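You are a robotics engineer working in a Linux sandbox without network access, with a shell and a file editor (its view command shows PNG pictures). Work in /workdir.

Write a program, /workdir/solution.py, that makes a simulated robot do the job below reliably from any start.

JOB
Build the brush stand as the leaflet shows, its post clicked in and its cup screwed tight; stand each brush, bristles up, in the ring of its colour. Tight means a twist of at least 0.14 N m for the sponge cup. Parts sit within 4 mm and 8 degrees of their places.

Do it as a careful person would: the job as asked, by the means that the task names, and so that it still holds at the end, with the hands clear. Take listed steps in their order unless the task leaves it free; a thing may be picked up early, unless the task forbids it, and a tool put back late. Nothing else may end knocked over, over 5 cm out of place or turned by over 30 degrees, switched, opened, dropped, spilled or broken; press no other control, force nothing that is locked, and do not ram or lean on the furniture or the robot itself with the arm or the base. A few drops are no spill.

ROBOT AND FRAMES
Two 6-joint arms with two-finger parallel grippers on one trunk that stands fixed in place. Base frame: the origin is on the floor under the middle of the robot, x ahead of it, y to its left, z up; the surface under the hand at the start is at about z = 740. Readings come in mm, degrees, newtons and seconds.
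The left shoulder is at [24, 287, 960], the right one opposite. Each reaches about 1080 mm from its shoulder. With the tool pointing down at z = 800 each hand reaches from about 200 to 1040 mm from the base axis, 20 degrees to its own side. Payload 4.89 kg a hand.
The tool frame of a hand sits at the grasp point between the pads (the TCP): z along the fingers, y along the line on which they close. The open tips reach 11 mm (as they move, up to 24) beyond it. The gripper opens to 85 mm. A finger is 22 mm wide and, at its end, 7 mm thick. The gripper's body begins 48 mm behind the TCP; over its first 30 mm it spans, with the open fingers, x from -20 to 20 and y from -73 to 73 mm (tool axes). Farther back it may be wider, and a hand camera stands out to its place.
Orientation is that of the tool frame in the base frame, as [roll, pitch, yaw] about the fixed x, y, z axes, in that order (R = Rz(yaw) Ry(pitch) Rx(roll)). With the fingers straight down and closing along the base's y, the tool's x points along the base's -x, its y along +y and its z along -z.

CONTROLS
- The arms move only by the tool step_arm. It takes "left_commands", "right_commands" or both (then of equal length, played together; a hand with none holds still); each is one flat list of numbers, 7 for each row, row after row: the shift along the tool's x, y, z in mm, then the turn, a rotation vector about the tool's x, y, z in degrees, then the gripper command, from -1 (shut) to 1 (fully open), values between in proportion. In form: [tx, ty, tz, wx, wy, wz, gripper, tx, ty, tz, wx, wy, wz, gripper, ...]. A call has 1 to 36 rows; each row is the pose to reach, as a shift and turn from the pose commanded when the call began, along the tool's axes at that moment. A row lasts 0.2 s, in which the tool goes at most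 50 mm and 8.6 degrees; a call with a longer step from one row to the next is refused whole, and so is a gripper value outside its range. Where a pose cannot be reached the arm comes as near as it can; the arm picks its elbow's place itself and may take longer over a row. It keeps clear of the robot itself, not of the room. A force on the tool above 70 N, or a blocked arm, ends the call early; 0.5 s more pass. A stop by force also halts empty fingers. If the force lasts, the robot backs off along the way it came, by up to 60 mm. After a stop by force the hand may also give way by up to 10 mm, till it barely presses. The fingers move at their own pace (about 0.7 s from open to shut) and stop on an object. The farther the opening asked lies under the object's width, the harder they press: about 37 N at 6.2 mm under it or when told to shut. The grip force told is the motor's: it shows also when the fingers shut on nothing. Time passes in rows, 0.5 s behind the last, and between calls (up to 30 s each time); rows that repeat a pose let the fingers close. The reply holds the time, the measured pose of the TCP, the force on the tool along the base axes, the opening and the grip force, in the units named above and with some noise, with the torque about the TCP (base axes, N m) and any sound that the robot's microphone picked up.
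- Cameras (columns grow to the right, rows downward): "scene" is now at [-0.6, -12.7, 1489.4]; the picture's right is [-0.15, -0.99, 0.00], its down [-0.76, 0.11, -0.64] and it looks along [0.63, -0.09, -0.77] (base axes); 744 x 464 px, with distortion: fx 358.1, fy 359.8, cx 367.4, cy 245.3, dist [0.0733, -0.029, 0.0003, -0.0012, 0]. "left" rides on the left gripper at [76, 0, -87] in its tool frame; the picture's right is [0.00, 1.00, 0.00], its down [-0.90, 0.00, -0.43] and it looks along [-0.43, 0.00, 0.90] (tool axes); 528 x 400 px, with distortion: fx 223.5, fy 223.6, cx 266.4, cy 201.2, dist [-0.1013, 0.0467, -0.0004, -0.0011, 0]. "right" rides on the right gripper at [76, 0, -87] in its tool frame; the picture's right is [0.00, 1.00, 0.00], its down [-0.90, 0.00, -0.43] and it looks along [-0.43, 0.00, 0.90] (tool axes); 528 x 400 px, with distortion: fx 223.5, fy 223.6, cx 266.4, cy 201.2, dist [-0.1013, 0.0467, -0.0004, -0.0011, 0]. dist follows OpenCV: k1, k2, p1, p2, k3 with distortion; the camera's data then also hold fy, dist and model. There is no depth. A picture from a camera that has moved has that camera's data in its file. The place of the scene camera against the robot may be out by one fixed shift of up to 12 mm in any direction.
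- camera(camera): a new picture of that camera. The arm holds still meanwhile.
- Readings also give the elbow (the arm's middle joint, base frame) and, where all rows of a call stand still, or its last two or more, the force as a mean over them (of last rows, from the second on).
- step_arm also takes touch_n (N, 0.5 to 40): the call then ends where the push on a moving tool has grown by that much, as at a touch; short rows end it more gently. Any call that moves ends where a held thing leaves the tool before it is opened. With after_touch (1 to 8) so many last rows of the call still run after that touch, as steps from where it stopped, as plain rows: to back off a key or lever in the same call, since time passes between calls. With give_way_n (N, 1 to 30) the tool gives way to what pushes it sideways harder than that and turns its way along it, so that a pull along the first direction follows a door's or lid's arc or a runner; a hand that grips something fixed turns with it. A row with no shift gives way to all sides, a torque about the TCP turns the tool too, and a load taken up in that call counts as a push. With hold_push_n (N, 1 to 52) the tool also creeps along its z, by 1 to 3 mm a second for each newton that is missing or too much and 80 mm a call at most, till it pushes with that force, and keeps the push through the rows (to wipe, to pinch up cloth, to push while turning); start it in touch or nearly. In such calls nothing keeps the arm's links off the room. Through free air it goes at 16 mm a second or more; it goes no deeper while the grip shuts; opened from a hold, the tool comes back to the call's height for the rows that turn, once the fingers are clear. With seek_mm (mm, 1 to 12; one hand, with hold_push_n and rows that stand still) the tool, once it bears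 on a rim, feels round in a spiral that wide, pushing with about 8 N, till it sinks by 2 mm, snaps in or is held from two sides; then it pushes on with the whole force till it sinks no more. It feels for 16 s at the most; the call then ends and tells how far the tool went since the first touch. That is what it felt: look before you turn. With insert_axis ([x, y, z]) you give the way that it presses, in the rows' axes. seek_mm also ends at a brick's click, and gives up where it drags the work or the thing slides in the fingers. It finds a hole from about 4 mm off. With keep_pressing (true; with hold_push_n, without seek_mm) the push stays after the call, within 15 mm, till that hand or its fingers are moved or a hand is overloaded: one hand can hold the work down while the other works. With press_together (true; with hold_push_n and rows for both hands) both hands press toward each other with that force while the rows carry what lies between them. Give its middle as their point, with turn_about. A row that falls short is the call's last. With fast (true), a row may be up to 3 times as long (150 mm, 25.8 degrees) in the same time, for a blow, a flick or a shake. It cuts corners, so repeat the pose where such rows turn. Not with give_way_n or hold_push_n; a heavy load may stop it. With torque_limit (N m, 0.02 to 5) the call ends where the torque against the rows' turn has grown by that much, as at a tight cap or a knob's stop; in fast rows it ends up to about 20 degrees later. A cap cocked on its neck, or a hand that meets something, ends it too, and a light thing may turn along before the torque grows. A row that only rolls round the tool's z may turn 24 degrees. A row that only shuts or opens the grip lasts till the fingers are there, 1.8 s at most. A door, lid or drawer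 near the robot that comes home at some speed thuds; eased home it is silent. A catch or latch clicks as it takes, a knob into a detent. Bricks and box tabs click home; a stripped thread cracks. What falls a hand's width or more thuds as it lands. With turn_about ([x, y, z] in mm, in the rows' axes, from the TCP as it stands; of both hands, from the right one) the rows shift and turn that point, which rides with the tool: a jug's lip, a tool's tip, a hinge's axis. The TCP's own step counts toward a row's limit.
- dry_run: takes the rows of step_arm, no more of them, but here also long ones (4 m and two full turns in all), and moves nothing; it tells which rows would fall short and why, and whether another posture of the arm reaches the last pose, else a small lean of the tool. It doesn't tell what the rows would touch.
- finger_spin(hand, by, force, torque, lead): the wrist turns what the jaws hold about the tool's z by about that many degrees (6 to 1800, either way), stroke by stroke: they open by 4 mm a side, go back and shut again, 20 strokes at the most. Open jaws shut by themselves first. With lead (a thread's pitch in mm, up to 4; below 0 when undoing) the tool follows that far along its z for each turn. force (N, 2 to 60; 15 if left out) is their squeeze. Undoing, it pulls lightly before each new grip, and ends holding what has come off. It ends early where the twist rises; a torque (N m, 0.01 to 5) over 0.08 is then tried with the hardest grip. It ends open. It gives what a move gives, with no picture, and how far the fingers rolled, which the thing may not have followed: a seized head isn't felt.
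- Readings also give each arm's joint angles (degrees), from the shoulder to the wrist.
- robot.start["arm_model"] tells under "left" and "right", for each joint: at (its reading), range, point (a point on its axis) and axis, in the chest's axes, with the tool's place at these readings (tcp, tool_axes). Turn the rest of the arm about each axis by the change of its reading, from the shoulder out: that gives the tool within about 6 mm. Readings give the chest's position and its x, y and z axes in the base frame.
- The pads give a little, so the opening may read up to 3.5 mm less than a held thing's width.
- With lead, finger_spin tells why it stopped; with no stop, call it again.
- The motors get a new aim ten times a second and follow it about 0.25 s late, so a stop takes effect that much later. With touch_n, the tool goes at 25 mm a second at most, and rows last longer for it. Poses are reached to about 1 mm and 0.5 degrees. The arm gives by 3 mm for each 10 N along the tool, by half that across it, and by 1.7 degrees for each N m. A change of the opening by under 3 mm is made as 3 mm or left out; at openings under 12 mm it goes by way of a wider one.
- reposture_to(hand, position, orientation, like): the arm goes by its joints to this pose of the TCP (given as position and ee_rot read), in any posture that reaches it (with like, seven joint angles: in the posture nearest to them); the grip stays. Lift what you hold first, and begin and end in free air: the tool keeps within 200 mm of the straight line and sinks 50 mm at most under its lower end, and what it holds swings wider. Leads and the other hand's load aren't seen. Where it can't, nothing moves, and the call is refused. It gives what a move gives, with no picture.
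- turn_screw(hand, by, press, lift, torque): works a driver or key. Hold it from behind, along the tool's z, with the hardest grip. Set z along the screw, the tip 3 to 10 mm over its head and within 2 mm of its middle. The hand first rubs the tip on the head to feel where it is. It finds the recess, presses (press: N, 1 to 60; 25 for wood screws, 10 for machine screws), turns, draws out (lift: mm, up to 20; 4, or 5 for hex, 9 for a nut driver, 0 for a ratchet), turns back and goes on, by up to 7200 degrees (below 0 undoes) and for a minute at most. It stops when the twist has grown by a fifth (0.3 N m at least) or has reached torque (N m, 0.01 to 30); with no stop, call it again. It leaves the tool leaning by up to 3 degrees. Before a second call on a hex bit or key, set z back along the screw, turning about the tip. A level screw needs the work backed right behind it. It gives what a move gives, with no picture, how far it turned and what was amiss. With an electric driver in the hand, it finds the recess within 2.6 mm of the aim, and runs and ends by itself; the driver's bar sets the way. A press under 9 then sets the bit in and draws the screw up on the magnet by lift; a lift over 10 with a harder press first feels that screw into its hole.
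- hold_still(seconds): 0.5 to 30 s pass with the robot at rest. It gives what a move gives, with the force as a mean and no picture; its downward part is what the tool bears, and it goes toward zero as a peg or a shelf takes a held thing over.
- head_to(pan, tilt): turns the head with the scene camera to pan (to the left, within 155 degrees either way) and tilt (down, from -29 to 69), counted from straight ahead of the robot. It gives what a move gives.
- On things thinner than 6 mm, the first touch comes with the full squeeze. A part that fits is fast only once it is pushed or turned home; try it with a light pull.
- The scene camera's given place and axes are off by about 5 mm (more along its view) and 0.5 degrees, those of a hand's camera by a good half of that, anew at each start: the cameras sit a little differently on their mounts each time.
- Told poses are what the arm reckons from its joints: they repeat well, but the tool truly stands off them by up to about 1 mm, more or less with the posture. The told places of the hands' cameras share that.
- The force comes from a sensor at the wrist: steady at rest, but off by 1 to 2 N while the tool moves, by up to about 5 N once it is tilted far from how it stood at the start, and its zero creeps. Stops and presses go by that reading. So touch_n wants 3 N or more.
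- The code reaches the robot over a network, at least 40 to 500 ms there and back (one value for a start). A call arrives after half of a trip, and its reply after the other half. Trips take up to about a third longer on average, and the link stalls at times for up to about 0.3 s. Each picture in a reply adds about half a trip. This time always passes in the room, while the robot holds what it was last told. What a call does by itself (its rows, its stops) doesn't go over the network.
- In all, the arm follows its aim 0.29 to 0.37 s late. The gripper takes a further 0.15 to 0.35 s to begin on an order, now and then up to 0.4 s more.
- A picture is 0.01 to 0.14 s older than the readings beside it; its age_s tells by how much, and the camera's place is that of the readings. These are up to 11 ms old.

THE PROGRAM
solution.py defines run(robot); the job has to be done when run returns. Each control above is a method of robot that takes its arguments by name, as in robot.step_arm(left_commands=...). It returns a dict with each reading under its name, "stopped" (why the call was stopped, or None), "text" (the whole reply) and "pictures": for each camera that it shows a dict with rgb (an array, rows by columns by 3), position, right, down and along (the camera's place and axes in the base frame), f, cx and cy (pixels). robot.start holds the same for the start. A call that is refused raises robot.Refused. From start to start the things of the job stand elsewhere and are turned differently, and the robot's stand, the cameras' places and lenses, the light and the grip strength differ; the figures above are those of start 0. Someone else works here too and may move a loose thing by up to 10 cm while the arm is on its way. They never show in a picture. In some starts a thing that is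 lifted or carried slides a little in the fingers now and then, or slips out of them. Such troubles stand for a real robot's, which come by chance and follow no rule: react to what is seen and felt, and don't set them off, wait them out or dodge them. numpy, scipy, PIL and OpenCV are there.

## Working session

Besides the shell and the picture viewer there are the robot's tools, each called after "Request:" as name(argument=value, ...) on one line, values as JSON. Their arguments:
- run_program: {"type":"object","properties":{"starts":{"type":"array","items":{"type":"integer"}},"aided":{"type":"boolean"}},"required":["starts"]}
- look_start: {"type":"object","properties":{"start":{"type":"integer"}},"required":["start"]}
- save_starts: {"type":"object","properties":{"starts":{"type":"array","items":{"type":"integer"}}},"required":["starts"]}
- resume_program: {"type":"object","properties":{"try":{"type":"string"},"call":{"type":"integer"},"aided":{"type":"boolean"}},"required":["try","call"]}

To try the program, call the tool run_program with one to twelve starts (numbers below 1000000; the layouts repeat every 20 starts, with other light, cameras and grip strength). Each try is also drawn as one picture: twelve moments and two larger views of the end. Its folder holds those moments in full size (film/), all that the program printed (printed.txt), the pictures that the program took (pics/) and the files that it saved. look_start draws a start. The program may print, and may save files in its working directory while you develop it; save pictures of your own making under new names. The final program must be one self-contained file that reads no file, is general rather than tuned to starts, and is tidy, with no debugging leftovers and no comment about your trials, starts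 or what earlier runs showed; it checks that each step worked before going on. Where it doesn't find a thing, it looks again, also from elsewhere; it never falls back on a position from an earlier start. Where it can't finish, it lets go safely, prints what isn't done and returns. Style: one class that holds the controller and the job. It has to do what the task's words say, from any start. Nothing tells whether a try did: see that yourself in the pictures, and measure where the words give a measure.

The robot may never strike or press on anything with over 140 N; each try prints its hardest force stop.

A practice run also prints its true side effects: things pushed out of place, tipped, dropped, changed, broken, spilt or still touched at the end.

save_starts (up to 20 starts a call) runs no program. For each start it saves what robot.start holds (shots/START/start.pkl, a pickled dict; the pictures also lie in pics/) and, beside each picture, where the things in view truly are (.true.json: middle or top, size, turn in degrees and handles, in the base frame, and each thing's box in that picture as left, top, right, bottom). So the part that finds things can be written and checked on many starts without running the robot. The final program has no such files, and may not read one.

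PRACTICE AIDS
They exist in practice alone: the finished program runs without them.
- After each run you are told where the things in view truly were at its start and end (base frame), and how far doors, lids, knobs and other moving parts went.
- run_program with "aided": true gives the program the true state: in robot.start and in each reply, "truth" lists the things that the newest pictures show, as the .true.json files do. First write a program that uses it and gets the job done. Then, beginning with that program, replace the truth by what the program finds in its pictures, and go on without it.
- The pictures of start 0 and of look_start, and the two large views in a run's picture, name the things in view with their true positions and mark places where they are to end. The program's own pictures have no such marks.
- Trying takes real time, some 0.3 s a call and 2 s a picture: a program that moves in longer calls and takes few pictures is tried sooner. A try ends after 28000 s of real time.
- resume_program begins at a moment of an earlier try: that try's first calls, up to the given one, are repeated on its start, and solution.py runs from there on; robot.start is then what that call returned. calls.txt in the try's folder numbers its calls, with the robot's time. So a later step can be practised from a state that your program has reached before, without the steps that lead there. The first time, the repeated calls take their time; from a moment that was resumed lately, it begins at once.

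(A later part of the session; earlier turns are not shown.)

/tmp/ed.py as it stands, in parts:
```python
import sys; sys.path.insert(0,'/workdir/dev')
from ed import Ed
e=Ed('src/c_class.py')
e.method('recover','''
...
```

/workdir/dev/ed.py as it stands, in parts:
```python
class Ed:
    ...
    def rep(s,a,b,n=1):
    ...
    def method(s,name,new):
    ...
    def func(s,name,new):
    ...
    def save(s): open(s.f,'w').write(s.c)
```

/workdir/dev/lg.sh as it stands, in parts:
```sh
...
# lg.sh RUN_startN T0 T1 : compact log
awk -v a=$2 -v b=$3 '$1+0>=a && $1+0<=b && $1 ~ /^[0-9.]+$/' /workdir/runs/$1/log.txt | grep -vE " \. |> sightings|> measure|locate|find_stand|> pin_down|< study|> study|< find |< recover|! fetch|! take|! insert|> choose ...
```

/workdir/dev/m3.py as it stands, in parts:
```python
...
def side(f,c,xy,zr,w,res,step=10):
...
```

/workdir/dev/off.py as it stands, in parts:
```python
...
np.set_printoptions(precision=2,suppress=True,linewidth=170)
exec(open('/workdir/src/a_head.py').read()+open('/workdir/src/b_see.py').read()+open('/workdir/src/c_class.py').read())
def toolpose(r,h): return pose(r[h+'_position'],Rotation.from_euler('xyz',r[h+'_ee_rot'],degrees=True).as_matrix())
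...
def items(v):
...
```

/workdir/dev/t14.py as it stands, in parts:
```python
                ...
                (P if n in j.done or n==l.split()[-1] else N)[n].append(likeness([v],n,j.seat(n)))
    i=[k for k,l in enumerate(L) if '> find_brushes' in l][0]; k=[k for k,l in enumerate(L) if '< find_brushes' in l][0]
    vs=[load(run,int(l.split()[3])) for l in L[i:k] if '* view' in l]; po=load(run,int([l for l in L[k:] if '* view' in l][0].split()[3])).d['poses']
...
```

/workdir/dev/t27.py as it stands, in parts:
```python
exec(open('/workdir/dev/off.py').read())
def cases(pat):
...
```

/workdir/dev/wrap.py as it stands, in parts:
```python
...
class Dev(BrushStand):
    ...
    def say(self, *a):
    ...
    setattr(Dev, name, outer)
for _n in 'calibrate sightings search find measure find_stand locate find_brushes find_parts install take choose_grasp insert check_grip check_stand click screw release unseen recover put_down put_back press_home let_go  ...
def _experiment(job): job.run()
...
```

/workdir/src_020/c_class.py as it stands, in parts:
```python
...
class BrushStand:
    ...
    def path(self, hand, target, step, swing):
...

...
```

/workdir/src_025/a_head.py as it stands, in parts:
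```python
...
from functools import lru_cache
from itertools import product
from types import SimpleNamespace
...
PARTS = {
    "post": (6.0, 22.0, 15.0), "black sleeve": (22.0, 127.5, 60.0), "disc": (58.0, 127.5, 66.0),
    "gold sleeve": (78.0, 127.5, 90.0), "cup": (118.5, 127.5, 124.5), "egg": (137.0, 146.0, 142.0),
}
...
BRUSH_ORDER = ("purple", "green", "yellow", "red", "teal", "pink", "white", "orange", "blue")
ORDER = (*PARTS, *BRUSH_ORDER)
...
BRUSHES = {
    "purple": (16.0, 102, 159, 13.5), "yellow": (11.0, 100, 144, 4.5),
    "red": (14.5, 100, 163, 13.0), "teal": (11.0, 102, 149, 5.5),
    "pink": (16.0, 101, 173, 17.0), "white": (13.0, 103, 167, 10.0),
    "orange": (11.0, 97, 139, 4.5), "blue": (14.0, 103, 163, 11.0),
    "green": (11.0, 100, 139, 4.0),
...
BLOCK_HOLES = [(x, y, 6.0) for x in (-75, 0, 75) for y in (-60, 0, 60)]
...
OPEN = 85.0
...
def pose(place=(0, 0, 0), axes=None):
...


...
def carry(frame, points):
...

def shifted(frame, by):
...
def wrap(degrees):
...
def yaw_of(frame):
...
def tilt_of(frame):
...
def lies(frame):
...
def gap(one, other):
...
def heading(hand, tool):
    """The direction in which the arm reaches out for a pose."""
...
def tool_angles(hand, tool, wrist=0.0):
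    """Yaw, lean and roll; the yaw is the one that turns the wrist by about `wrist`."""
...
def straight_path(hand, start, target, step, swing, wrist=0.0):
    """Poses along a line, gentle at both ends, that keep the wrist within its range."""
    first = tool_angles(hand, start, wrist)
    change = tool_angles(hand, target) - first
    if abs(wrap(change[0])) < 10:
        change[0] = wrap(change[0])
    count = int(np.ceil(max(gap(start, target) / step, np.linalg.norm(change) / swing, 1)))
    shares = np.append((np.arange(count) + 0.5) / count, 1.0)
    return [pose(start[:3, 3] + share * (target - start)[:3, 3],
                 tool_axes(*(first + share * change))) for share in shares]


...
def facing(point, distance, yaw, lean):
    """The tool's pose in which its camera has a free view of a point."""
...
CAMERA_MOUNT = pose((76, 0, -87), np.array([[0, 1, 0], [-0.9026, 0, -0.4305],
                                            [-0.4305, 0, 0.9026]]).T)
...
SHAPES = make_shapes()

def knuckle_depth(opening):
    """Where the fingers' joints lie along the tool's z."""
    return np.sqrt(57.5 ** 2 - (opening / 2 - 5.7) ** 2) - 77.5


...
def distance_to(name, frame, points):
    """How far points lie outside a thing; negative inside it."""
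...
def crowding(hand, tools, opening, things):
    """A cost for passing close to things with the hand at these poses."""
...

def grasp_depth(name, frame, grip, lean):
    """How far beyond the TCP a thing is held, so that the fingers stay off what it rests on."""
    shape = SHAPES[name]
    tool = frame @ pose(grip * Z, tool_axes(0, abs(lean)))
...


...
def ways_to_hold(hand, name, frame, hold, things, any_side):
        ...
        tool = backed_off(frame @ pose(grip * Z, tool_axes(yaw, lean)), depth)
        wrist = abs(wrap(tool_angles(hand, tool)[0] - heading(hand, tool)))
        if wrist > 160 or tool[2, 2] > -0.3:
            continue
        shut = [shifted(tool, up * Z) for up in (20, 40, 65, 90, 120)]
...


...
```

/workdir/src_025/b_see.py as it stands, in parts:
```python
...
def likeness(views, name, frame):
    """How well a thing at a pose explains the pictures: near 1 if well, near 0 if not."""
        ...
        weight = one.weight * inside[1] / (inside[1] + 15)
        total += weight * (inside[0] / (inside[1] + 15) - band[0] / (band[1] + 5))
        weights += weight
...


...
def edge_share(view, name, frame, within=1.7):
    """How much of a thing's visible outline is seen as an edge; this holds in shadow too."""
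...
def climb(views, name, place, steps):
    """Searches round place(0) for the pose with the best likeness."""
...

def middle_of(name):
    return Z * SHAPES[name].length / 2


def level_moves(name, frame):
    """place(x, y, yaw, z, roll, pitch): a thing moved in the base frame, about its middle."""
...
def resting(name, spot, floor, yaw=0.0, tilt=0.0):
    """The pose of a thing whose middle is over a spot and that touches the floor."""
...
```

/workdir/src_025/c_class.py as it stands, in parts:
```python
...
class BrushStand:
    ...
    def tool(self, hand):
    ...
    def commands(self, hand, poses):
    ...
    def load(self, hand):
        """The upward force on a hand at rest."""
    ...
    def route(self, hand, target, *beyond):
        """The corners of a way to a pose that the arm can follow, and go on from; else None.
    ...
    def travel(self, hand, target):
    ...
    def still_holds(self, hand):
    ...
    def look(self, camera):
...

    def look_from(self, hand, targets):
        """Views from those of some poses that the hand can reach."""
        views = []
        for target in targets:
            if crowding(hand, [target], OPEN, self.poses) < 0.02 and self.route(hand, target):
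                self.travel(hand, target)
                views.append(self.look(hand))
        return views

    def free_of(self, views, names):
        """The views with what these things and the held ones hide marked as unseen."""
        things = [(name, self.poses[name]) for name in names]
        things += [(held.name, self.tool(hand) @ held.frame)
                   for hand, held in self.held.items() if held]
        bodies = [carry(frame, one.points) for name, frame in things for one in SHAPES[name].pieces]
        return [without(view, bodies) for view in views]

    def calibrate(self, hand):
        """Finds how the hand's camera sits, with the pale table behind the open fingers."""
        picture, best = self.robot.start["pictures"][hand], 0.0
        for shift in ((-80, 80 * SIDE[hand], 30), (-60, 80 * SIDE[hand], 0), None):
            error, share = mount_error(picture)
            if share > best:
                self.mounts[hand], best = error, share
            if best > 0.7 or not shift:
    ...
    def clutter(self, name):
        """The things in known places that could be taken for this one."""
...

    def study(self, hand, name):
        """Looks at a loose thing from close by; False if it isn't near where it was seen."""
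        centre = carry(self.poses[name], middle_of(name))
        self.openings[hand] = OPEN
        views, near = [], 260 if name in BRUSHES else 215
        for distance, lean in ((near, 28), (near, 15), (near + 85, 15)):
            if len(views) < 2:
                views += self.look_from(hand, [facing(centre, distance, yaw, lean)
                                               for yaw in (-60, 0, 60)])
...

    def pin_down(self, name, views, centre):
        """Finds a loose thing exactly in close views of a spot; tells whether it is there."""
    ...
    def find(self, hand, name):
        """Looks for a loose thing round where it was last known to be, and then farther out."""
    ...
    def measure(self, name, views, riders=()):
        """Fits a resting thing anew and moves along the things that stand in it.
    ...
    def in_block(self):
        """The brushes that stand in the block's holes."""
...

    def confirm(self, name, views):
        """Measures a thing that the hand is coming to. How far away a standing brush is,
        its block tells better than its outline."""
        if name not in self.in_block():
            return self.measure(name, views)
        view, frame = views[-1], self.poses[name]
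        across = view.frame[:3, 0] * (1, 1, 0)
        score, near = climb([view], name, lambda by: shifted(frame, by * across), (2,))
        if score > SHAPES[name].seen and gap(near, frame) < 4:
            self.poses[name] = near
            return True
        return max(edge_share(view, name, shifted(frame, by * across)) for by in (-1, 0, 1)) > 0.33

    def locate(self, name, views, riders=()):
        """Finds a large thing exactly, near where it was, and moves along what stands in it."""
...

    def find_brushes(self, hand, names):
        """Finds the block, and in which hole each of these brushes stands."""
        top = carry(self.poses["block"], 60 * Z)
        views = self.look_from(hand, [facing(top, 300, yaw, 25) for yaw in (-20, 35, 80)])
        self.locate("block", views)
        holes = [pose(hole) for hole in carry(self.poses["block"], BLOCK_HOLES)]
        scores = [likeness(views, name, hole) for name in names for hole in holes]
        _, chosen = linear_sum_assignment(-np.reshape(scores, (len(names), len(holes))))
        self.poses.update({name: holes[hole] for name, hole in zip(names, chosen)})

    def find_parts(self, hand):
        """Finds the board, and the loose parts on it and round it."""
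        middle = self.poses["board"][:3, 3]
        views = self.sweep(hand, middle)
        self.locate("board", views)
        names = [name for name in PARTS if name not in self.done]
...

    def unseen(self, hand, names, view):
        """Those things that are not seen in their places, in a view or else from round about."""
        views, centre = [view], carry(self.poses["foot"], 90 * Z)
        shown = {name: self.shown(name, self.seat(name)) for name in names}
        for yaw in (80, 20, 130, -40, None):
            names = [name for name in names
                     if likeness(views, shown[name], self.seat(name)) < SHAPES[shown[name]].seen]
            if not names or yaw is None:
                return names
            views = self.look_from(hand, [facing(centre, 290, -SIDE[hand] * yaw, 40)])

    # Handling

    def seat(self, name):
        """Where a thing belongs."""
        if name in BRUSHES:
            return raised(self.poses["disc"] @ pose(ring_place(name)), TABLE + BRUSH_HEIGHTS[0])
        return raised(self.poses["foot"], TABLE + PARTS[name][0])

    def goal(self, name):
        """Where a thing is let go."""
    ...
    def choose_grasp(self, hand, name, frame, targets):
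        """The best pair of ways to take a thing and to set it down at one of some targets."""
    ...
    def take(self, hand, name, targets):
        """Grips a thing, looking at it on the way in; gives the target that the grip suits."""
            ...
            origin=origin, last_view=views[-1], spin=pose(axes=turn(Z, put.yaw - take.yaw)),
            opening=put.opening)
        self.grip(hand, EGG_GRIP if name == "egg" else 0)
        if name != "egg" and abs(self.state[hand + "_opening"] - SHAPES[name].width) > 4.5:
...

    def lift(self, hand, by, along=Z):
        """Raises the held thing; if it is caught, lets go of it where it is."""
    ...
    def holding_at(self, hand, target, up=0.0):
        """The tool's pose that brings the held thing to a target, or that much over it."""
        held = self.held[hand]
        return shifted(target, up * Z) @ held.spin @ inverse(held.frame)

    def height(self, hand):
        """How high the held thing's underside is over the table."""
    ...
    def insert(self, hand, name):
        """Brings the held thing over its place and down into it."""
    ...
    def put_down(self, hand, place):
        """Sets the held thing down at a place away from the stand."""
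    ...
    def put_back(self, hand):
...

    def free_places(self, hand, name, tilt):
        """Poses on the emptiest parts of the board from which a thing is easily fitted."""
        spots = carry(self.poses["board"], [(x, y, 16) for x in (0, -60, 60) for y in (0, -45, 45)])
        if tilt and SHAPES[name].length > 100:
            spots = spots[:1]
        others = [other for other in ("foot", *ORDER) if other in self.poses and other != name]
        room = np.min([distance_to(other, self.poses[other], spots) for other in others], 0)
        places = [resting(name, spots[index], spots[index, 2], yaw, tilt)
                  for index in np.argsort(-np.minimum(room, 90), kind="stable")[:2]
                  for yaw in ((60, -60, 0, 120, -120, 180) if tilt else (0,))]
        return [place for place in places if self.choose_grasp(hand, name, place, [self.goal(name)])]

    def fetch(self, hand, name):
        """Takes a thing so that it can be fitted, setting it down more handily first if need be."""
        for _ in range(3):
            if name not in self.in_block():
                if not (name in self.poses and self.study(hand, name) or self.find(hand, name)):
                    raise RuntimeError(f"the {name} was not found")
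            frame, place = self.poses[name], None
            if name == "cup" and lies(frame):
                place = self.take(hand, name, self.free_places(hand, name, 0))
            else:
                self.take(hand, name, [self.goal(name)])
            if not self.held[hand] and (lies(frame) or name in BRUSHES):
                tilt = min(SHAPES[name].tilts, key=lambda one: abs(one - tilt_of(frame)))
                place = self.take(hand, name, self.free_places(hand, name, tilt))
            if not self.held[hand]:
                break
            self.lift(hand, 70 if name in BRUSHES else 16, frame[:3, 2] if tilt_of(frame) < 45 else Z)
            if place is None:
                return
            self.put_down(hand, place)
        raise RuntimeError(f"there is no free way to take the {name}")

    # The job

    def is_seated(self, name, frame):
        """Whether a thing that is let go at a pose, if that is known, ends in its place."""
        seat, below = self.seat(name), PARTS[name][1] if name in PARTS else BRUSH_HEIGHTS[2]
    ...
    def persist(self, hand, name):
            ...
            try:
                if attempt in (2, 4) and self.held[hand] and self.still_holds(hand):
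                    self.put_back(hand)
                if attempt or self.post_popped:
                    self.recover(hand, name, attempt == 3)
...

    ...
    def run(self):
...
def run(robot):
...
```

View /workdir/pics/a.png

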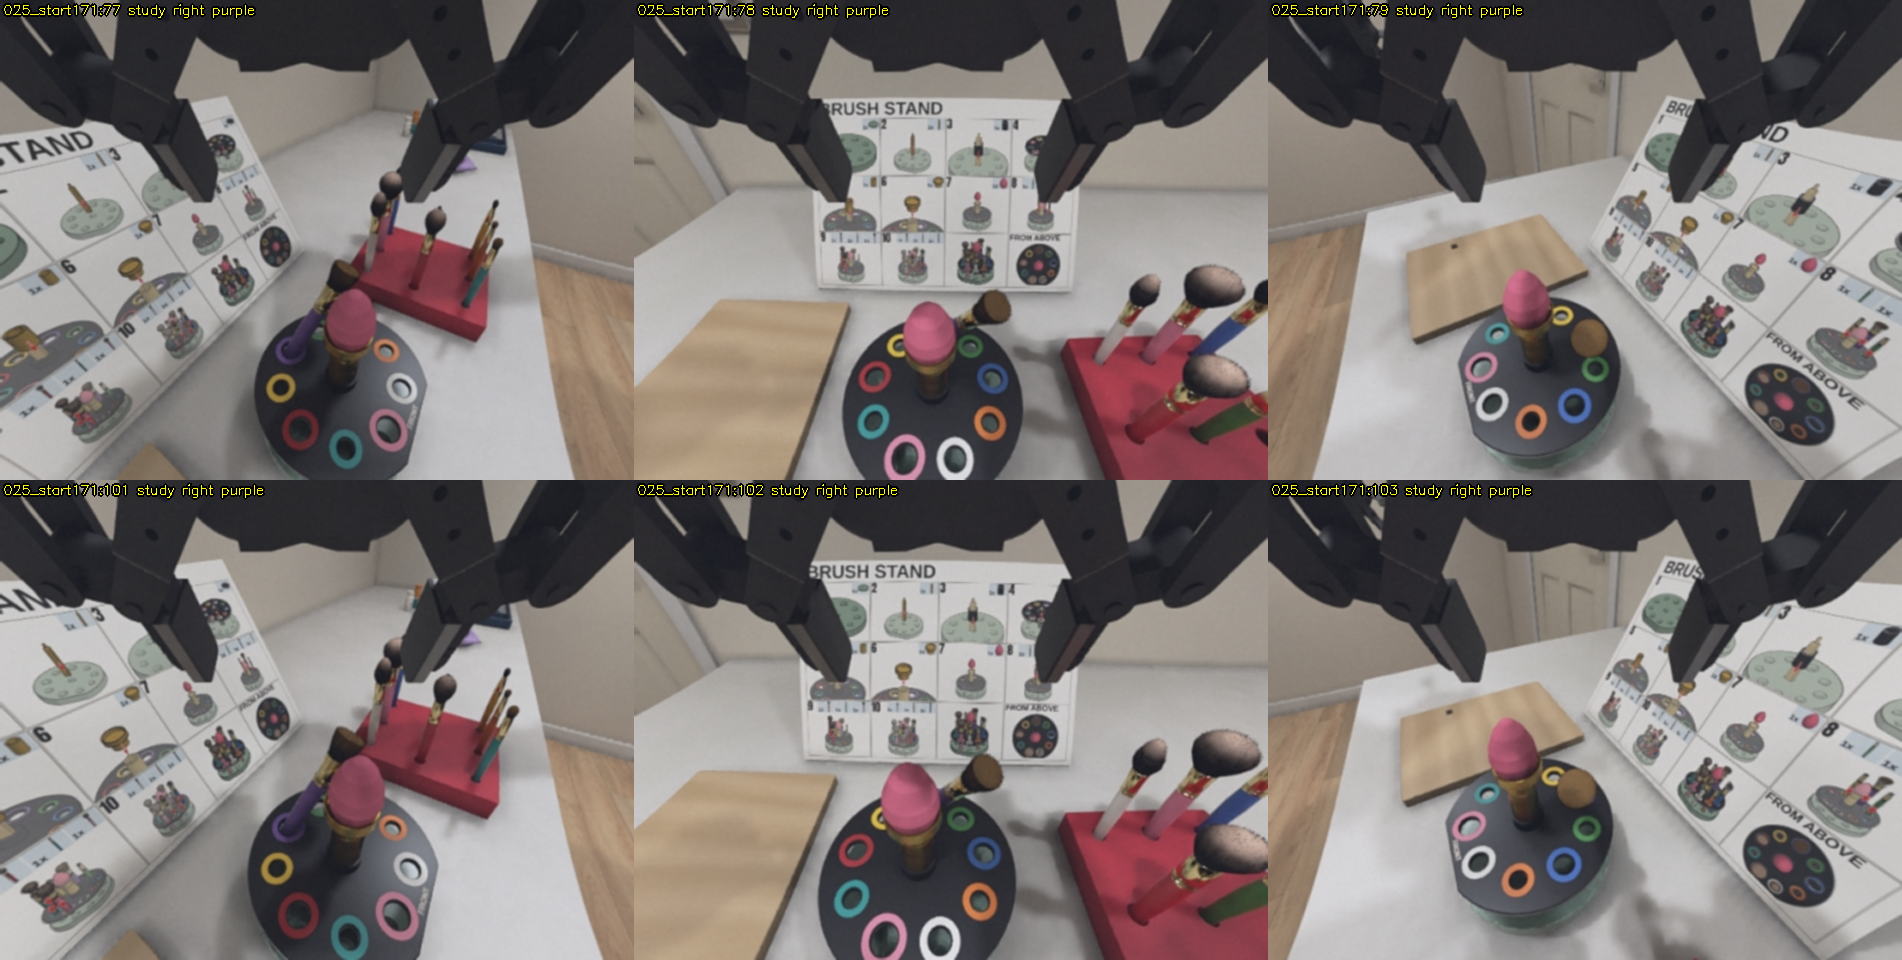

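```bash
cd /workdir && cat > /tmp/p1.py <<'EOF'
import sys; sys.path.insert(0,'/workdir/dev')
from ed import Ed
a=Ed('src/a_head.py')
a.rep('''    count = int(np.ceil(max(gap(start, target) / step, np.linalg.norm(change) / swing, 1)))
''','''    angle = np.hypot(*change[:2]) + abs(change[2])
    count = int(np.ceil(max(gap(start, target) / step, angle / swing, 1)))
''')
a.rep('''        wrist = abs(wrap(tool_angles(hand, tool)[0] - heading(hand, tool)))
        if wrist > 160 or tool[2, 2] > -0.3:
''','''        wrist = abs(wrap(yaw_of(tool) - heading(hand, tool)))
        if wrist > 160 or tool[2, 2] > -0.3:
''')
a.rep('''def grasp_depth(''','''def exposure(name, frame, tool, things):
    """How much of a thing's length a hand's camera would see from a pose."""
    eye = (tool @ CAMERA_MOUNT)[:3, 3]
    points = carry(frame, np.linspace(0.3, 1.7, 6)[:, None] * middle_of(name))
    rays = np.linspace(points, eye, 50)[4:].reshape(-1, 3)
    room = np.min([distance_to(other, at, rays) for other, at in things.items() if other != name], 0)
    share = np.mean(room.reshape(-1, len(points)).min(0) > 2)
    if name not in BRUSHES:
        return share
    sight = eye - points.mean(0)
    return share * min(0.75, np.linalg.norm(np.cross(sight, frame[:3, 2])) / np.linalg.norm(sight))


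def grasp_depth(''')
a.rep('''def knuckle_depth(''','''def middle_of(name):
    return Z * SHAPES[name].length / 2


def knuckle_depth(''')
a.rep('from itertools import product','from itertools import islice, product')
a.save()
b=Ed('src/b_see.py')
b.func('middle_of','')
b.rep("band[0] / (band[1] + 5))","band[0] / (abs(band[1]) + 5))")
b.save()
c=Ed('src/c_class.py')
c.method('look_from','''
    def look_from(self, hand, targets):
        """Views from those of some poses that the hand can reach."""
        views = []
        for target in targets:
            if crowding(hand, [target], OPEN, self.poses) < 0.02 and self.route(hand, target):
                self.travel(hand, target)
                views.append(self.look(hand))
        return views

    def look_round(self, hand, name, frame):
        """Yields close views of a thing, first from the sides on which most of it shows."""
        centre, sides, used = carry(frame, middle_of(name)), [], set()
        near = 260 if name in BRUSHES else 215
        stances = ((near, 28), (near, 15), (near + 30, 40), (near + 85, 15))
        for (distance, lean), yaw in product(stances, (-60, 0, 60, -30, 30, -90, 90, -120, 120)):
            target = facing(centre, distance, yaw, lean)
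            cost = 0.004 * len(sides) - exposure(name, frame, target, self.poses)
            sides.append((cost, yaw, target))
        for _, yaw, target in sorted(sides, key=lambda side: side[0]):
            for view in self.look_from(hand, [] if yaw in used else [target]):
                used.add(yaw)
                yield view
''')
c.method('study','''
    def study(self, hand, name):
        """Looks at a loose thing from close by; False if it isn't near where it was seen."""
        self.openings[hand] = OPEN
        views = list(islice(self.look_round(hand, name, self.poses[name]), 3))
        centre = carry(self.poses.pop(name), middle_of(name))
        return bool(views) and self.pin_down(name, self.free_of(views, self.clutter(name)), centre)
''')
c.method('confirm','''
    def confirm(self, name, views):
        """Measures a thing that the hand is coming to. A brush is too thin to tell its distance."""
        if name not in BRUSHES:
            return self.measure(name, views)
        view, frame = views[-1], self.poses[name]
        across, shown = view.frame[:3, 0], self.shown(name, frame)
        score, near = climb([view], shown, lambda by: shifted(frame, by * across), (2,))
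        if score > SHAPES[shown].seen and gap(near, frame) < 4:
            self.poses[name] = near
            return True
        return max(edge_share(view, shown, shifted(frame, by * across)) for by in (-1, 0, 1)) > 0.33
''')
c.method('find_brushes','''
    def find_brushes(self, hand, names):
        """Finds the block, and which of these brushes stands in which of its holes."""
        top, known = carry(self.poses["block"], 60 * Z), self.in_block()
        views = self.look_from(hand, [facing(top, 300, yaw, 25) for yaw in (-20, 35, 80)])
        self.locate("block", views, known)
        holes = [pose(hole) for hole in carry(self.poses["block"], BLOCK_HOLES)]
        scores = np.zeros((len(names), len(holes)))
        for (row, name), (column, hole) in product(enumerate(names), enumerate(holes)):
            as_before = name in known and gap(self.poses[name], hole) < 15
            scores[row, column] = likeness(views, name, hole) + 0.2 * as_before
        for row, column in zip(*linear_sum_assignment(-scores)):
            if scores[row, column] > 0.08:
                self.poses[names[row]] = holes[column]
''')
c.method('unseen','''
    def unseen(self, hand, names, view):
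        """Those things that are not seen in their places, in a view or else from round about."""
        def shows(one, name):
            shown = self.shown(name, self.seat(name))
            return likeness([one], shown, self.seat(name)) > SHAPES[shown].seen

        views, missing = [view], []
        for name in names:
            more = islice(self.look_round(hand, name, self.seat(name)), 3)
            while not any(shows(one, name) for one in views):
                view = next(more, None)
                if view is None:
                    missing.append(name)
                    break
                views.append(view)
        return missing
''')
c.save()
EOF
python3 /tmp/p1.py && grep -n "def yaw_of" -A3 src/a_head.py && cat > dev/t28.py <<'EOF'
# block-hole scores in the survey
exec(open('/workdir/dev/off.py').read())
import re,os
out=[]
for d in sorted(glob.glob('/workdir/runs/02[1345]_start*')):
    L=open(d+'/log.txt').read(); i=L.index('> find_brushes'); j=L.index('< find_brushes',i)
    ns=[int(x) for x in re.findall(r'\* view (\d+)',L[i:j])]; run=os.path.basename(d)
    vs=[load(run,n) for n in ns]; P=load(run,ns[-1]+1).d['poses']
    holes=[pose(h) for h in carry(P['block'],BLOCK_HOLES)]
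    S=np.array([[likeness(vs,n,h) for h in holes] for n in BRUSHES]); own=np.array([[gap(P[n],h)<5 for h in holes] for n in BRUSHES])
    out.append((S[own],np.where(own,-1,S).max(1)))
o=np.array(out); print(list(BRUSHES)); print('min own',o[:,0].min(0)); print('median',np.median(o[:,0],0)); print('max other',o[:,1].max(0))
EOF
python3 dev/t28.py
```

```text
121:def yaw_of(frame):
122-    return np.degrees(np.arctan2(-frame[0, 1], frame[1, 1]))
123-
124-
['purple', 'yellow', 'red', 'teal', 'pink', 'white', 'orange', 'blue', 'green']
min own [0.32 0.39 0.19 0.23 0.29 0.19 0.34 0.28 0.18]
median [0.36 0.44 0.25 0.29 0.41 0.24 0.4  0.36 0.24]
max other [0.25 0.18 0.25 0.2  0.18 0.11 0.32 0.2  0.2 ]
```

```bash
cd /workdir && cat > /tmp/p2.py <<'EOF'
import sys; sys.path.insert(0,'/workdir/dev')
from ed import Ed
a=Ed('src/a_head.py')
a.rep('''        wrist = abs(wrap(yaw_of(tool) - heading(hand, tool)))
        if wrist > 160 or tool[2, 2] > -0.3:
            continue
''','''        if tool[2, 2] > -0.3:
            continue
        wrist = abs(wrap(tool_angles(hand, tool)[0] - heading(hand, tool)))
        if wrist > 160:
            continue
''')
a.save()
c=Ed('src/c_class.py')
c.rep("scores[row, column] > 0.08","scores[row, column] > 0.12")
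c.rep('''            opening=put.opening)
''','''            opening=put.opening, fits=False)
''')
c.method('free_places','''
    def free_places(self, hand, name, tilt):
        """Poses on the emptiest parts of the board from which a thing is easily fitted."""
        spots = carry(self.poses["board"], [(x, y, 16) for x in (0, -60, 60) for y in (0, -45, 45)])
        if tilt and SHAPES[name].length > 100:
            spots = spots[:1]
        others = [other for other in ("foot", *ORDER) if other in self.poses and other != name]
        room = np.min([distance_to(other, self.poses[other], spots) for other in others], 0)
        places = [resting(name, spots[index], spots[index, 2], yaw, tilt)
                  for index in np.argsort(-np.minimum(room, 90), kind="stable")[:2]
                  for yaw in ((60, -60, 0, 120, -120, 180) if tilt else (0,))]
        return [place for place in places if self.choose_grasp(hand, name, place, [self.goal(name)])]

    def pick_up(self, hand, name, targets):
        """Takes a thing and lifts it, a brush along its own axis; gives the target for it."""
        frame, target = self.poses[name], self.take(hand, name, targets)
        if target is not None:
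            self.lift(hand, 70 if name in BRUSHES else 16, frame[:3, 2] if tilt_of(frame) < 45 else Z)
        return target

    def set_aside(self, hand, name, tilt=None):
        """Moves a thing to a free place on the board, if there is a way."""
        if tilt is None:
            tilts = SHAPES[name].tilts + (0,) * (name not in BRUSHES)
            tilt = min(tilts, key=lambda one: abs(one - tilt_of(self.poses[name])))
        place = self.pick_up(hand, name, self.free_places(hand, name, tilt))
        if place is not None:
            self.put_down(hand, place)
        return place is not None

    def make_room(self, hand, name):
        """Sets aside a small loose part that is next to a thing, if there is one."""
        centre = carry(self.poses[name], [middle_of(name)])
        near = [other for other in PARTS
                if other in self.poses and other not in (name, "post", "disc", *self.done)
                and distance_to(other, self.poses[other], centre) < 60]
        return any(self.study(hand, other) and self.set_aside(hand, other) for other in near)
''')
c.method('fetch','''
    def fetch(self, hand, name):
        """Takes a thing so that it can be fitted, setting it down more handily first if need be."""
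        for _ in range(4):
            if name not in self.in_block():
                if not (name in self.poses and self.study(hand, name) or self.find(hand, name)):
                    raise RuntimeError(f"the {name} was not found")
            if name == "cup" and lies(self.poses[name]):
                if self.set_aside(hand, name, 0):
                    continue
            elif self.pick_up(hand, name, [self.goal(name)]) is not None:
                self.held[hand].fits = True
                return
            awkward = lies(self.poses[name]) or name in BRUSHES
            if not (self.make_room(hand, name) or awkward and self.set_aside(hand, name)):
                break
        raise RuntimeError(f"there is no free way to take the {name}")
''')
c.rep('''                if attempt in (2, 4) and self.held[hand] and self.still_holds(hand):
                    self.put_back(hand)
''','''                held = self.held[hand]
                if held and self.still_holds(hand) and (attempt in (2, 4) or not held.fits):
                    self.put_back(hand)
''')
c.save()
EOF
python3 /tmp/p2.py; grep -n "def take" -A32 src/c_class.py | head -5
```

```text
487:    def take(self, hand, name, targets):
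488-        """Grips a thing, looking at it on the way in; gives the target that the grip suits."""
489-        ways = targets and self.choose_grasp(hand, name, self.poses[name], targets)
490-        if not ways:
491-            return None
```

```bash
cd /workdir && cat > /tmp/p3.py <<'EOF'
import sys; sys.path.insert(0,'/workdir/dev')
from ed import Ed
c=Ed('src/c_class.py')
c.rep("opening=put.opening, fits=False)","opening=put.opening, fits=gap(targets[0], self.goal(name)) < 1)")
c.rep('''                self.held[hand].fits = True
''','')
c.rep("if not (self.make_room(hand, name) or awkward and self.set_aside(hand, name)):","if not (awkward and self.set_aside(hand, name) or self.make_room(hand, name)):")
c.save()
EOF
python3 /tmp/p3.py
sed -i "s/study pin_down fetch'/study pin_down fetch set_aside make_room'/" dev/wrap.py
cat > dev/e13.py <<'EOF'
# drop experiment: some parts and brushes are let go in mid carry
NP, NB, LIMIT = 2, 0, 1500
def _experiment(job):
    rng = np.random.default_rng(int(job.robot.start['pictures']['scene']['rgb'].sum()) % 100000)
    drops = {str(n): int(rng.integers(1, 12)) for n in rng.choice(list(PARTS), NP, replace=False)}
    drops.update({str(n): int(rng.integers(2, 17)) for n in rng.choice(BRUSH_ORDER, NB, replace=False)})
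    st = SimpleNamespace(rows=0)
    play0, persist0, call0 = job.play, job.persist, job.call
    class Enough(Exception): pass
    def call(control, **kw):
        if job.state['t'] > LIMIT and not any(job.held.values()): raise Enough('time')
        return call0(control, **kw)
    def play(hand, poses, **o):
        held = job.held[hand]
        if held and held.name in drops and job.tag.startswith('insert'):
            k = drops[held.name] - st.rows; st.rows += len(poses)
            if k < len(poses) or o:
                k = max(0, min(k, len(poses) - 1)); drops.pop(held.name); st.rows = 0
                rows = job.commands(hand, poses + [poses[-1]] * 3)
                for i in range(k, len(poses) + 3): rows[hand + '_commands'][7 * i + 6] = 2 * (SHAPES[held.name].width + 18) / OPEN - 1
                job.call('step_arm', **rows); job.aims[hand] = job.tool(hand)
                job.say('DROP', held.name, 'tip at', (poses[k] @ held.frame)[:3, 3])
                return play0(hand, [job.aims[hand]] * 2)
        return play0(hand, poses, **o)
    def persist(hand, name):
        if NB == 0 and name in BRUSHES or not drops and name in BRUSHES and job.done[-1] in BRUSHES and NB < 0: raise Enough('parts done')
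        return persist0(hand, name)
    job.play, job.persist, job.call = play, persist, call
    try: job.run()
    except Enough as e: print('END', e, len(job.done))
EOF
./build.sh dev e13
```

```text
1831 solution.py
```

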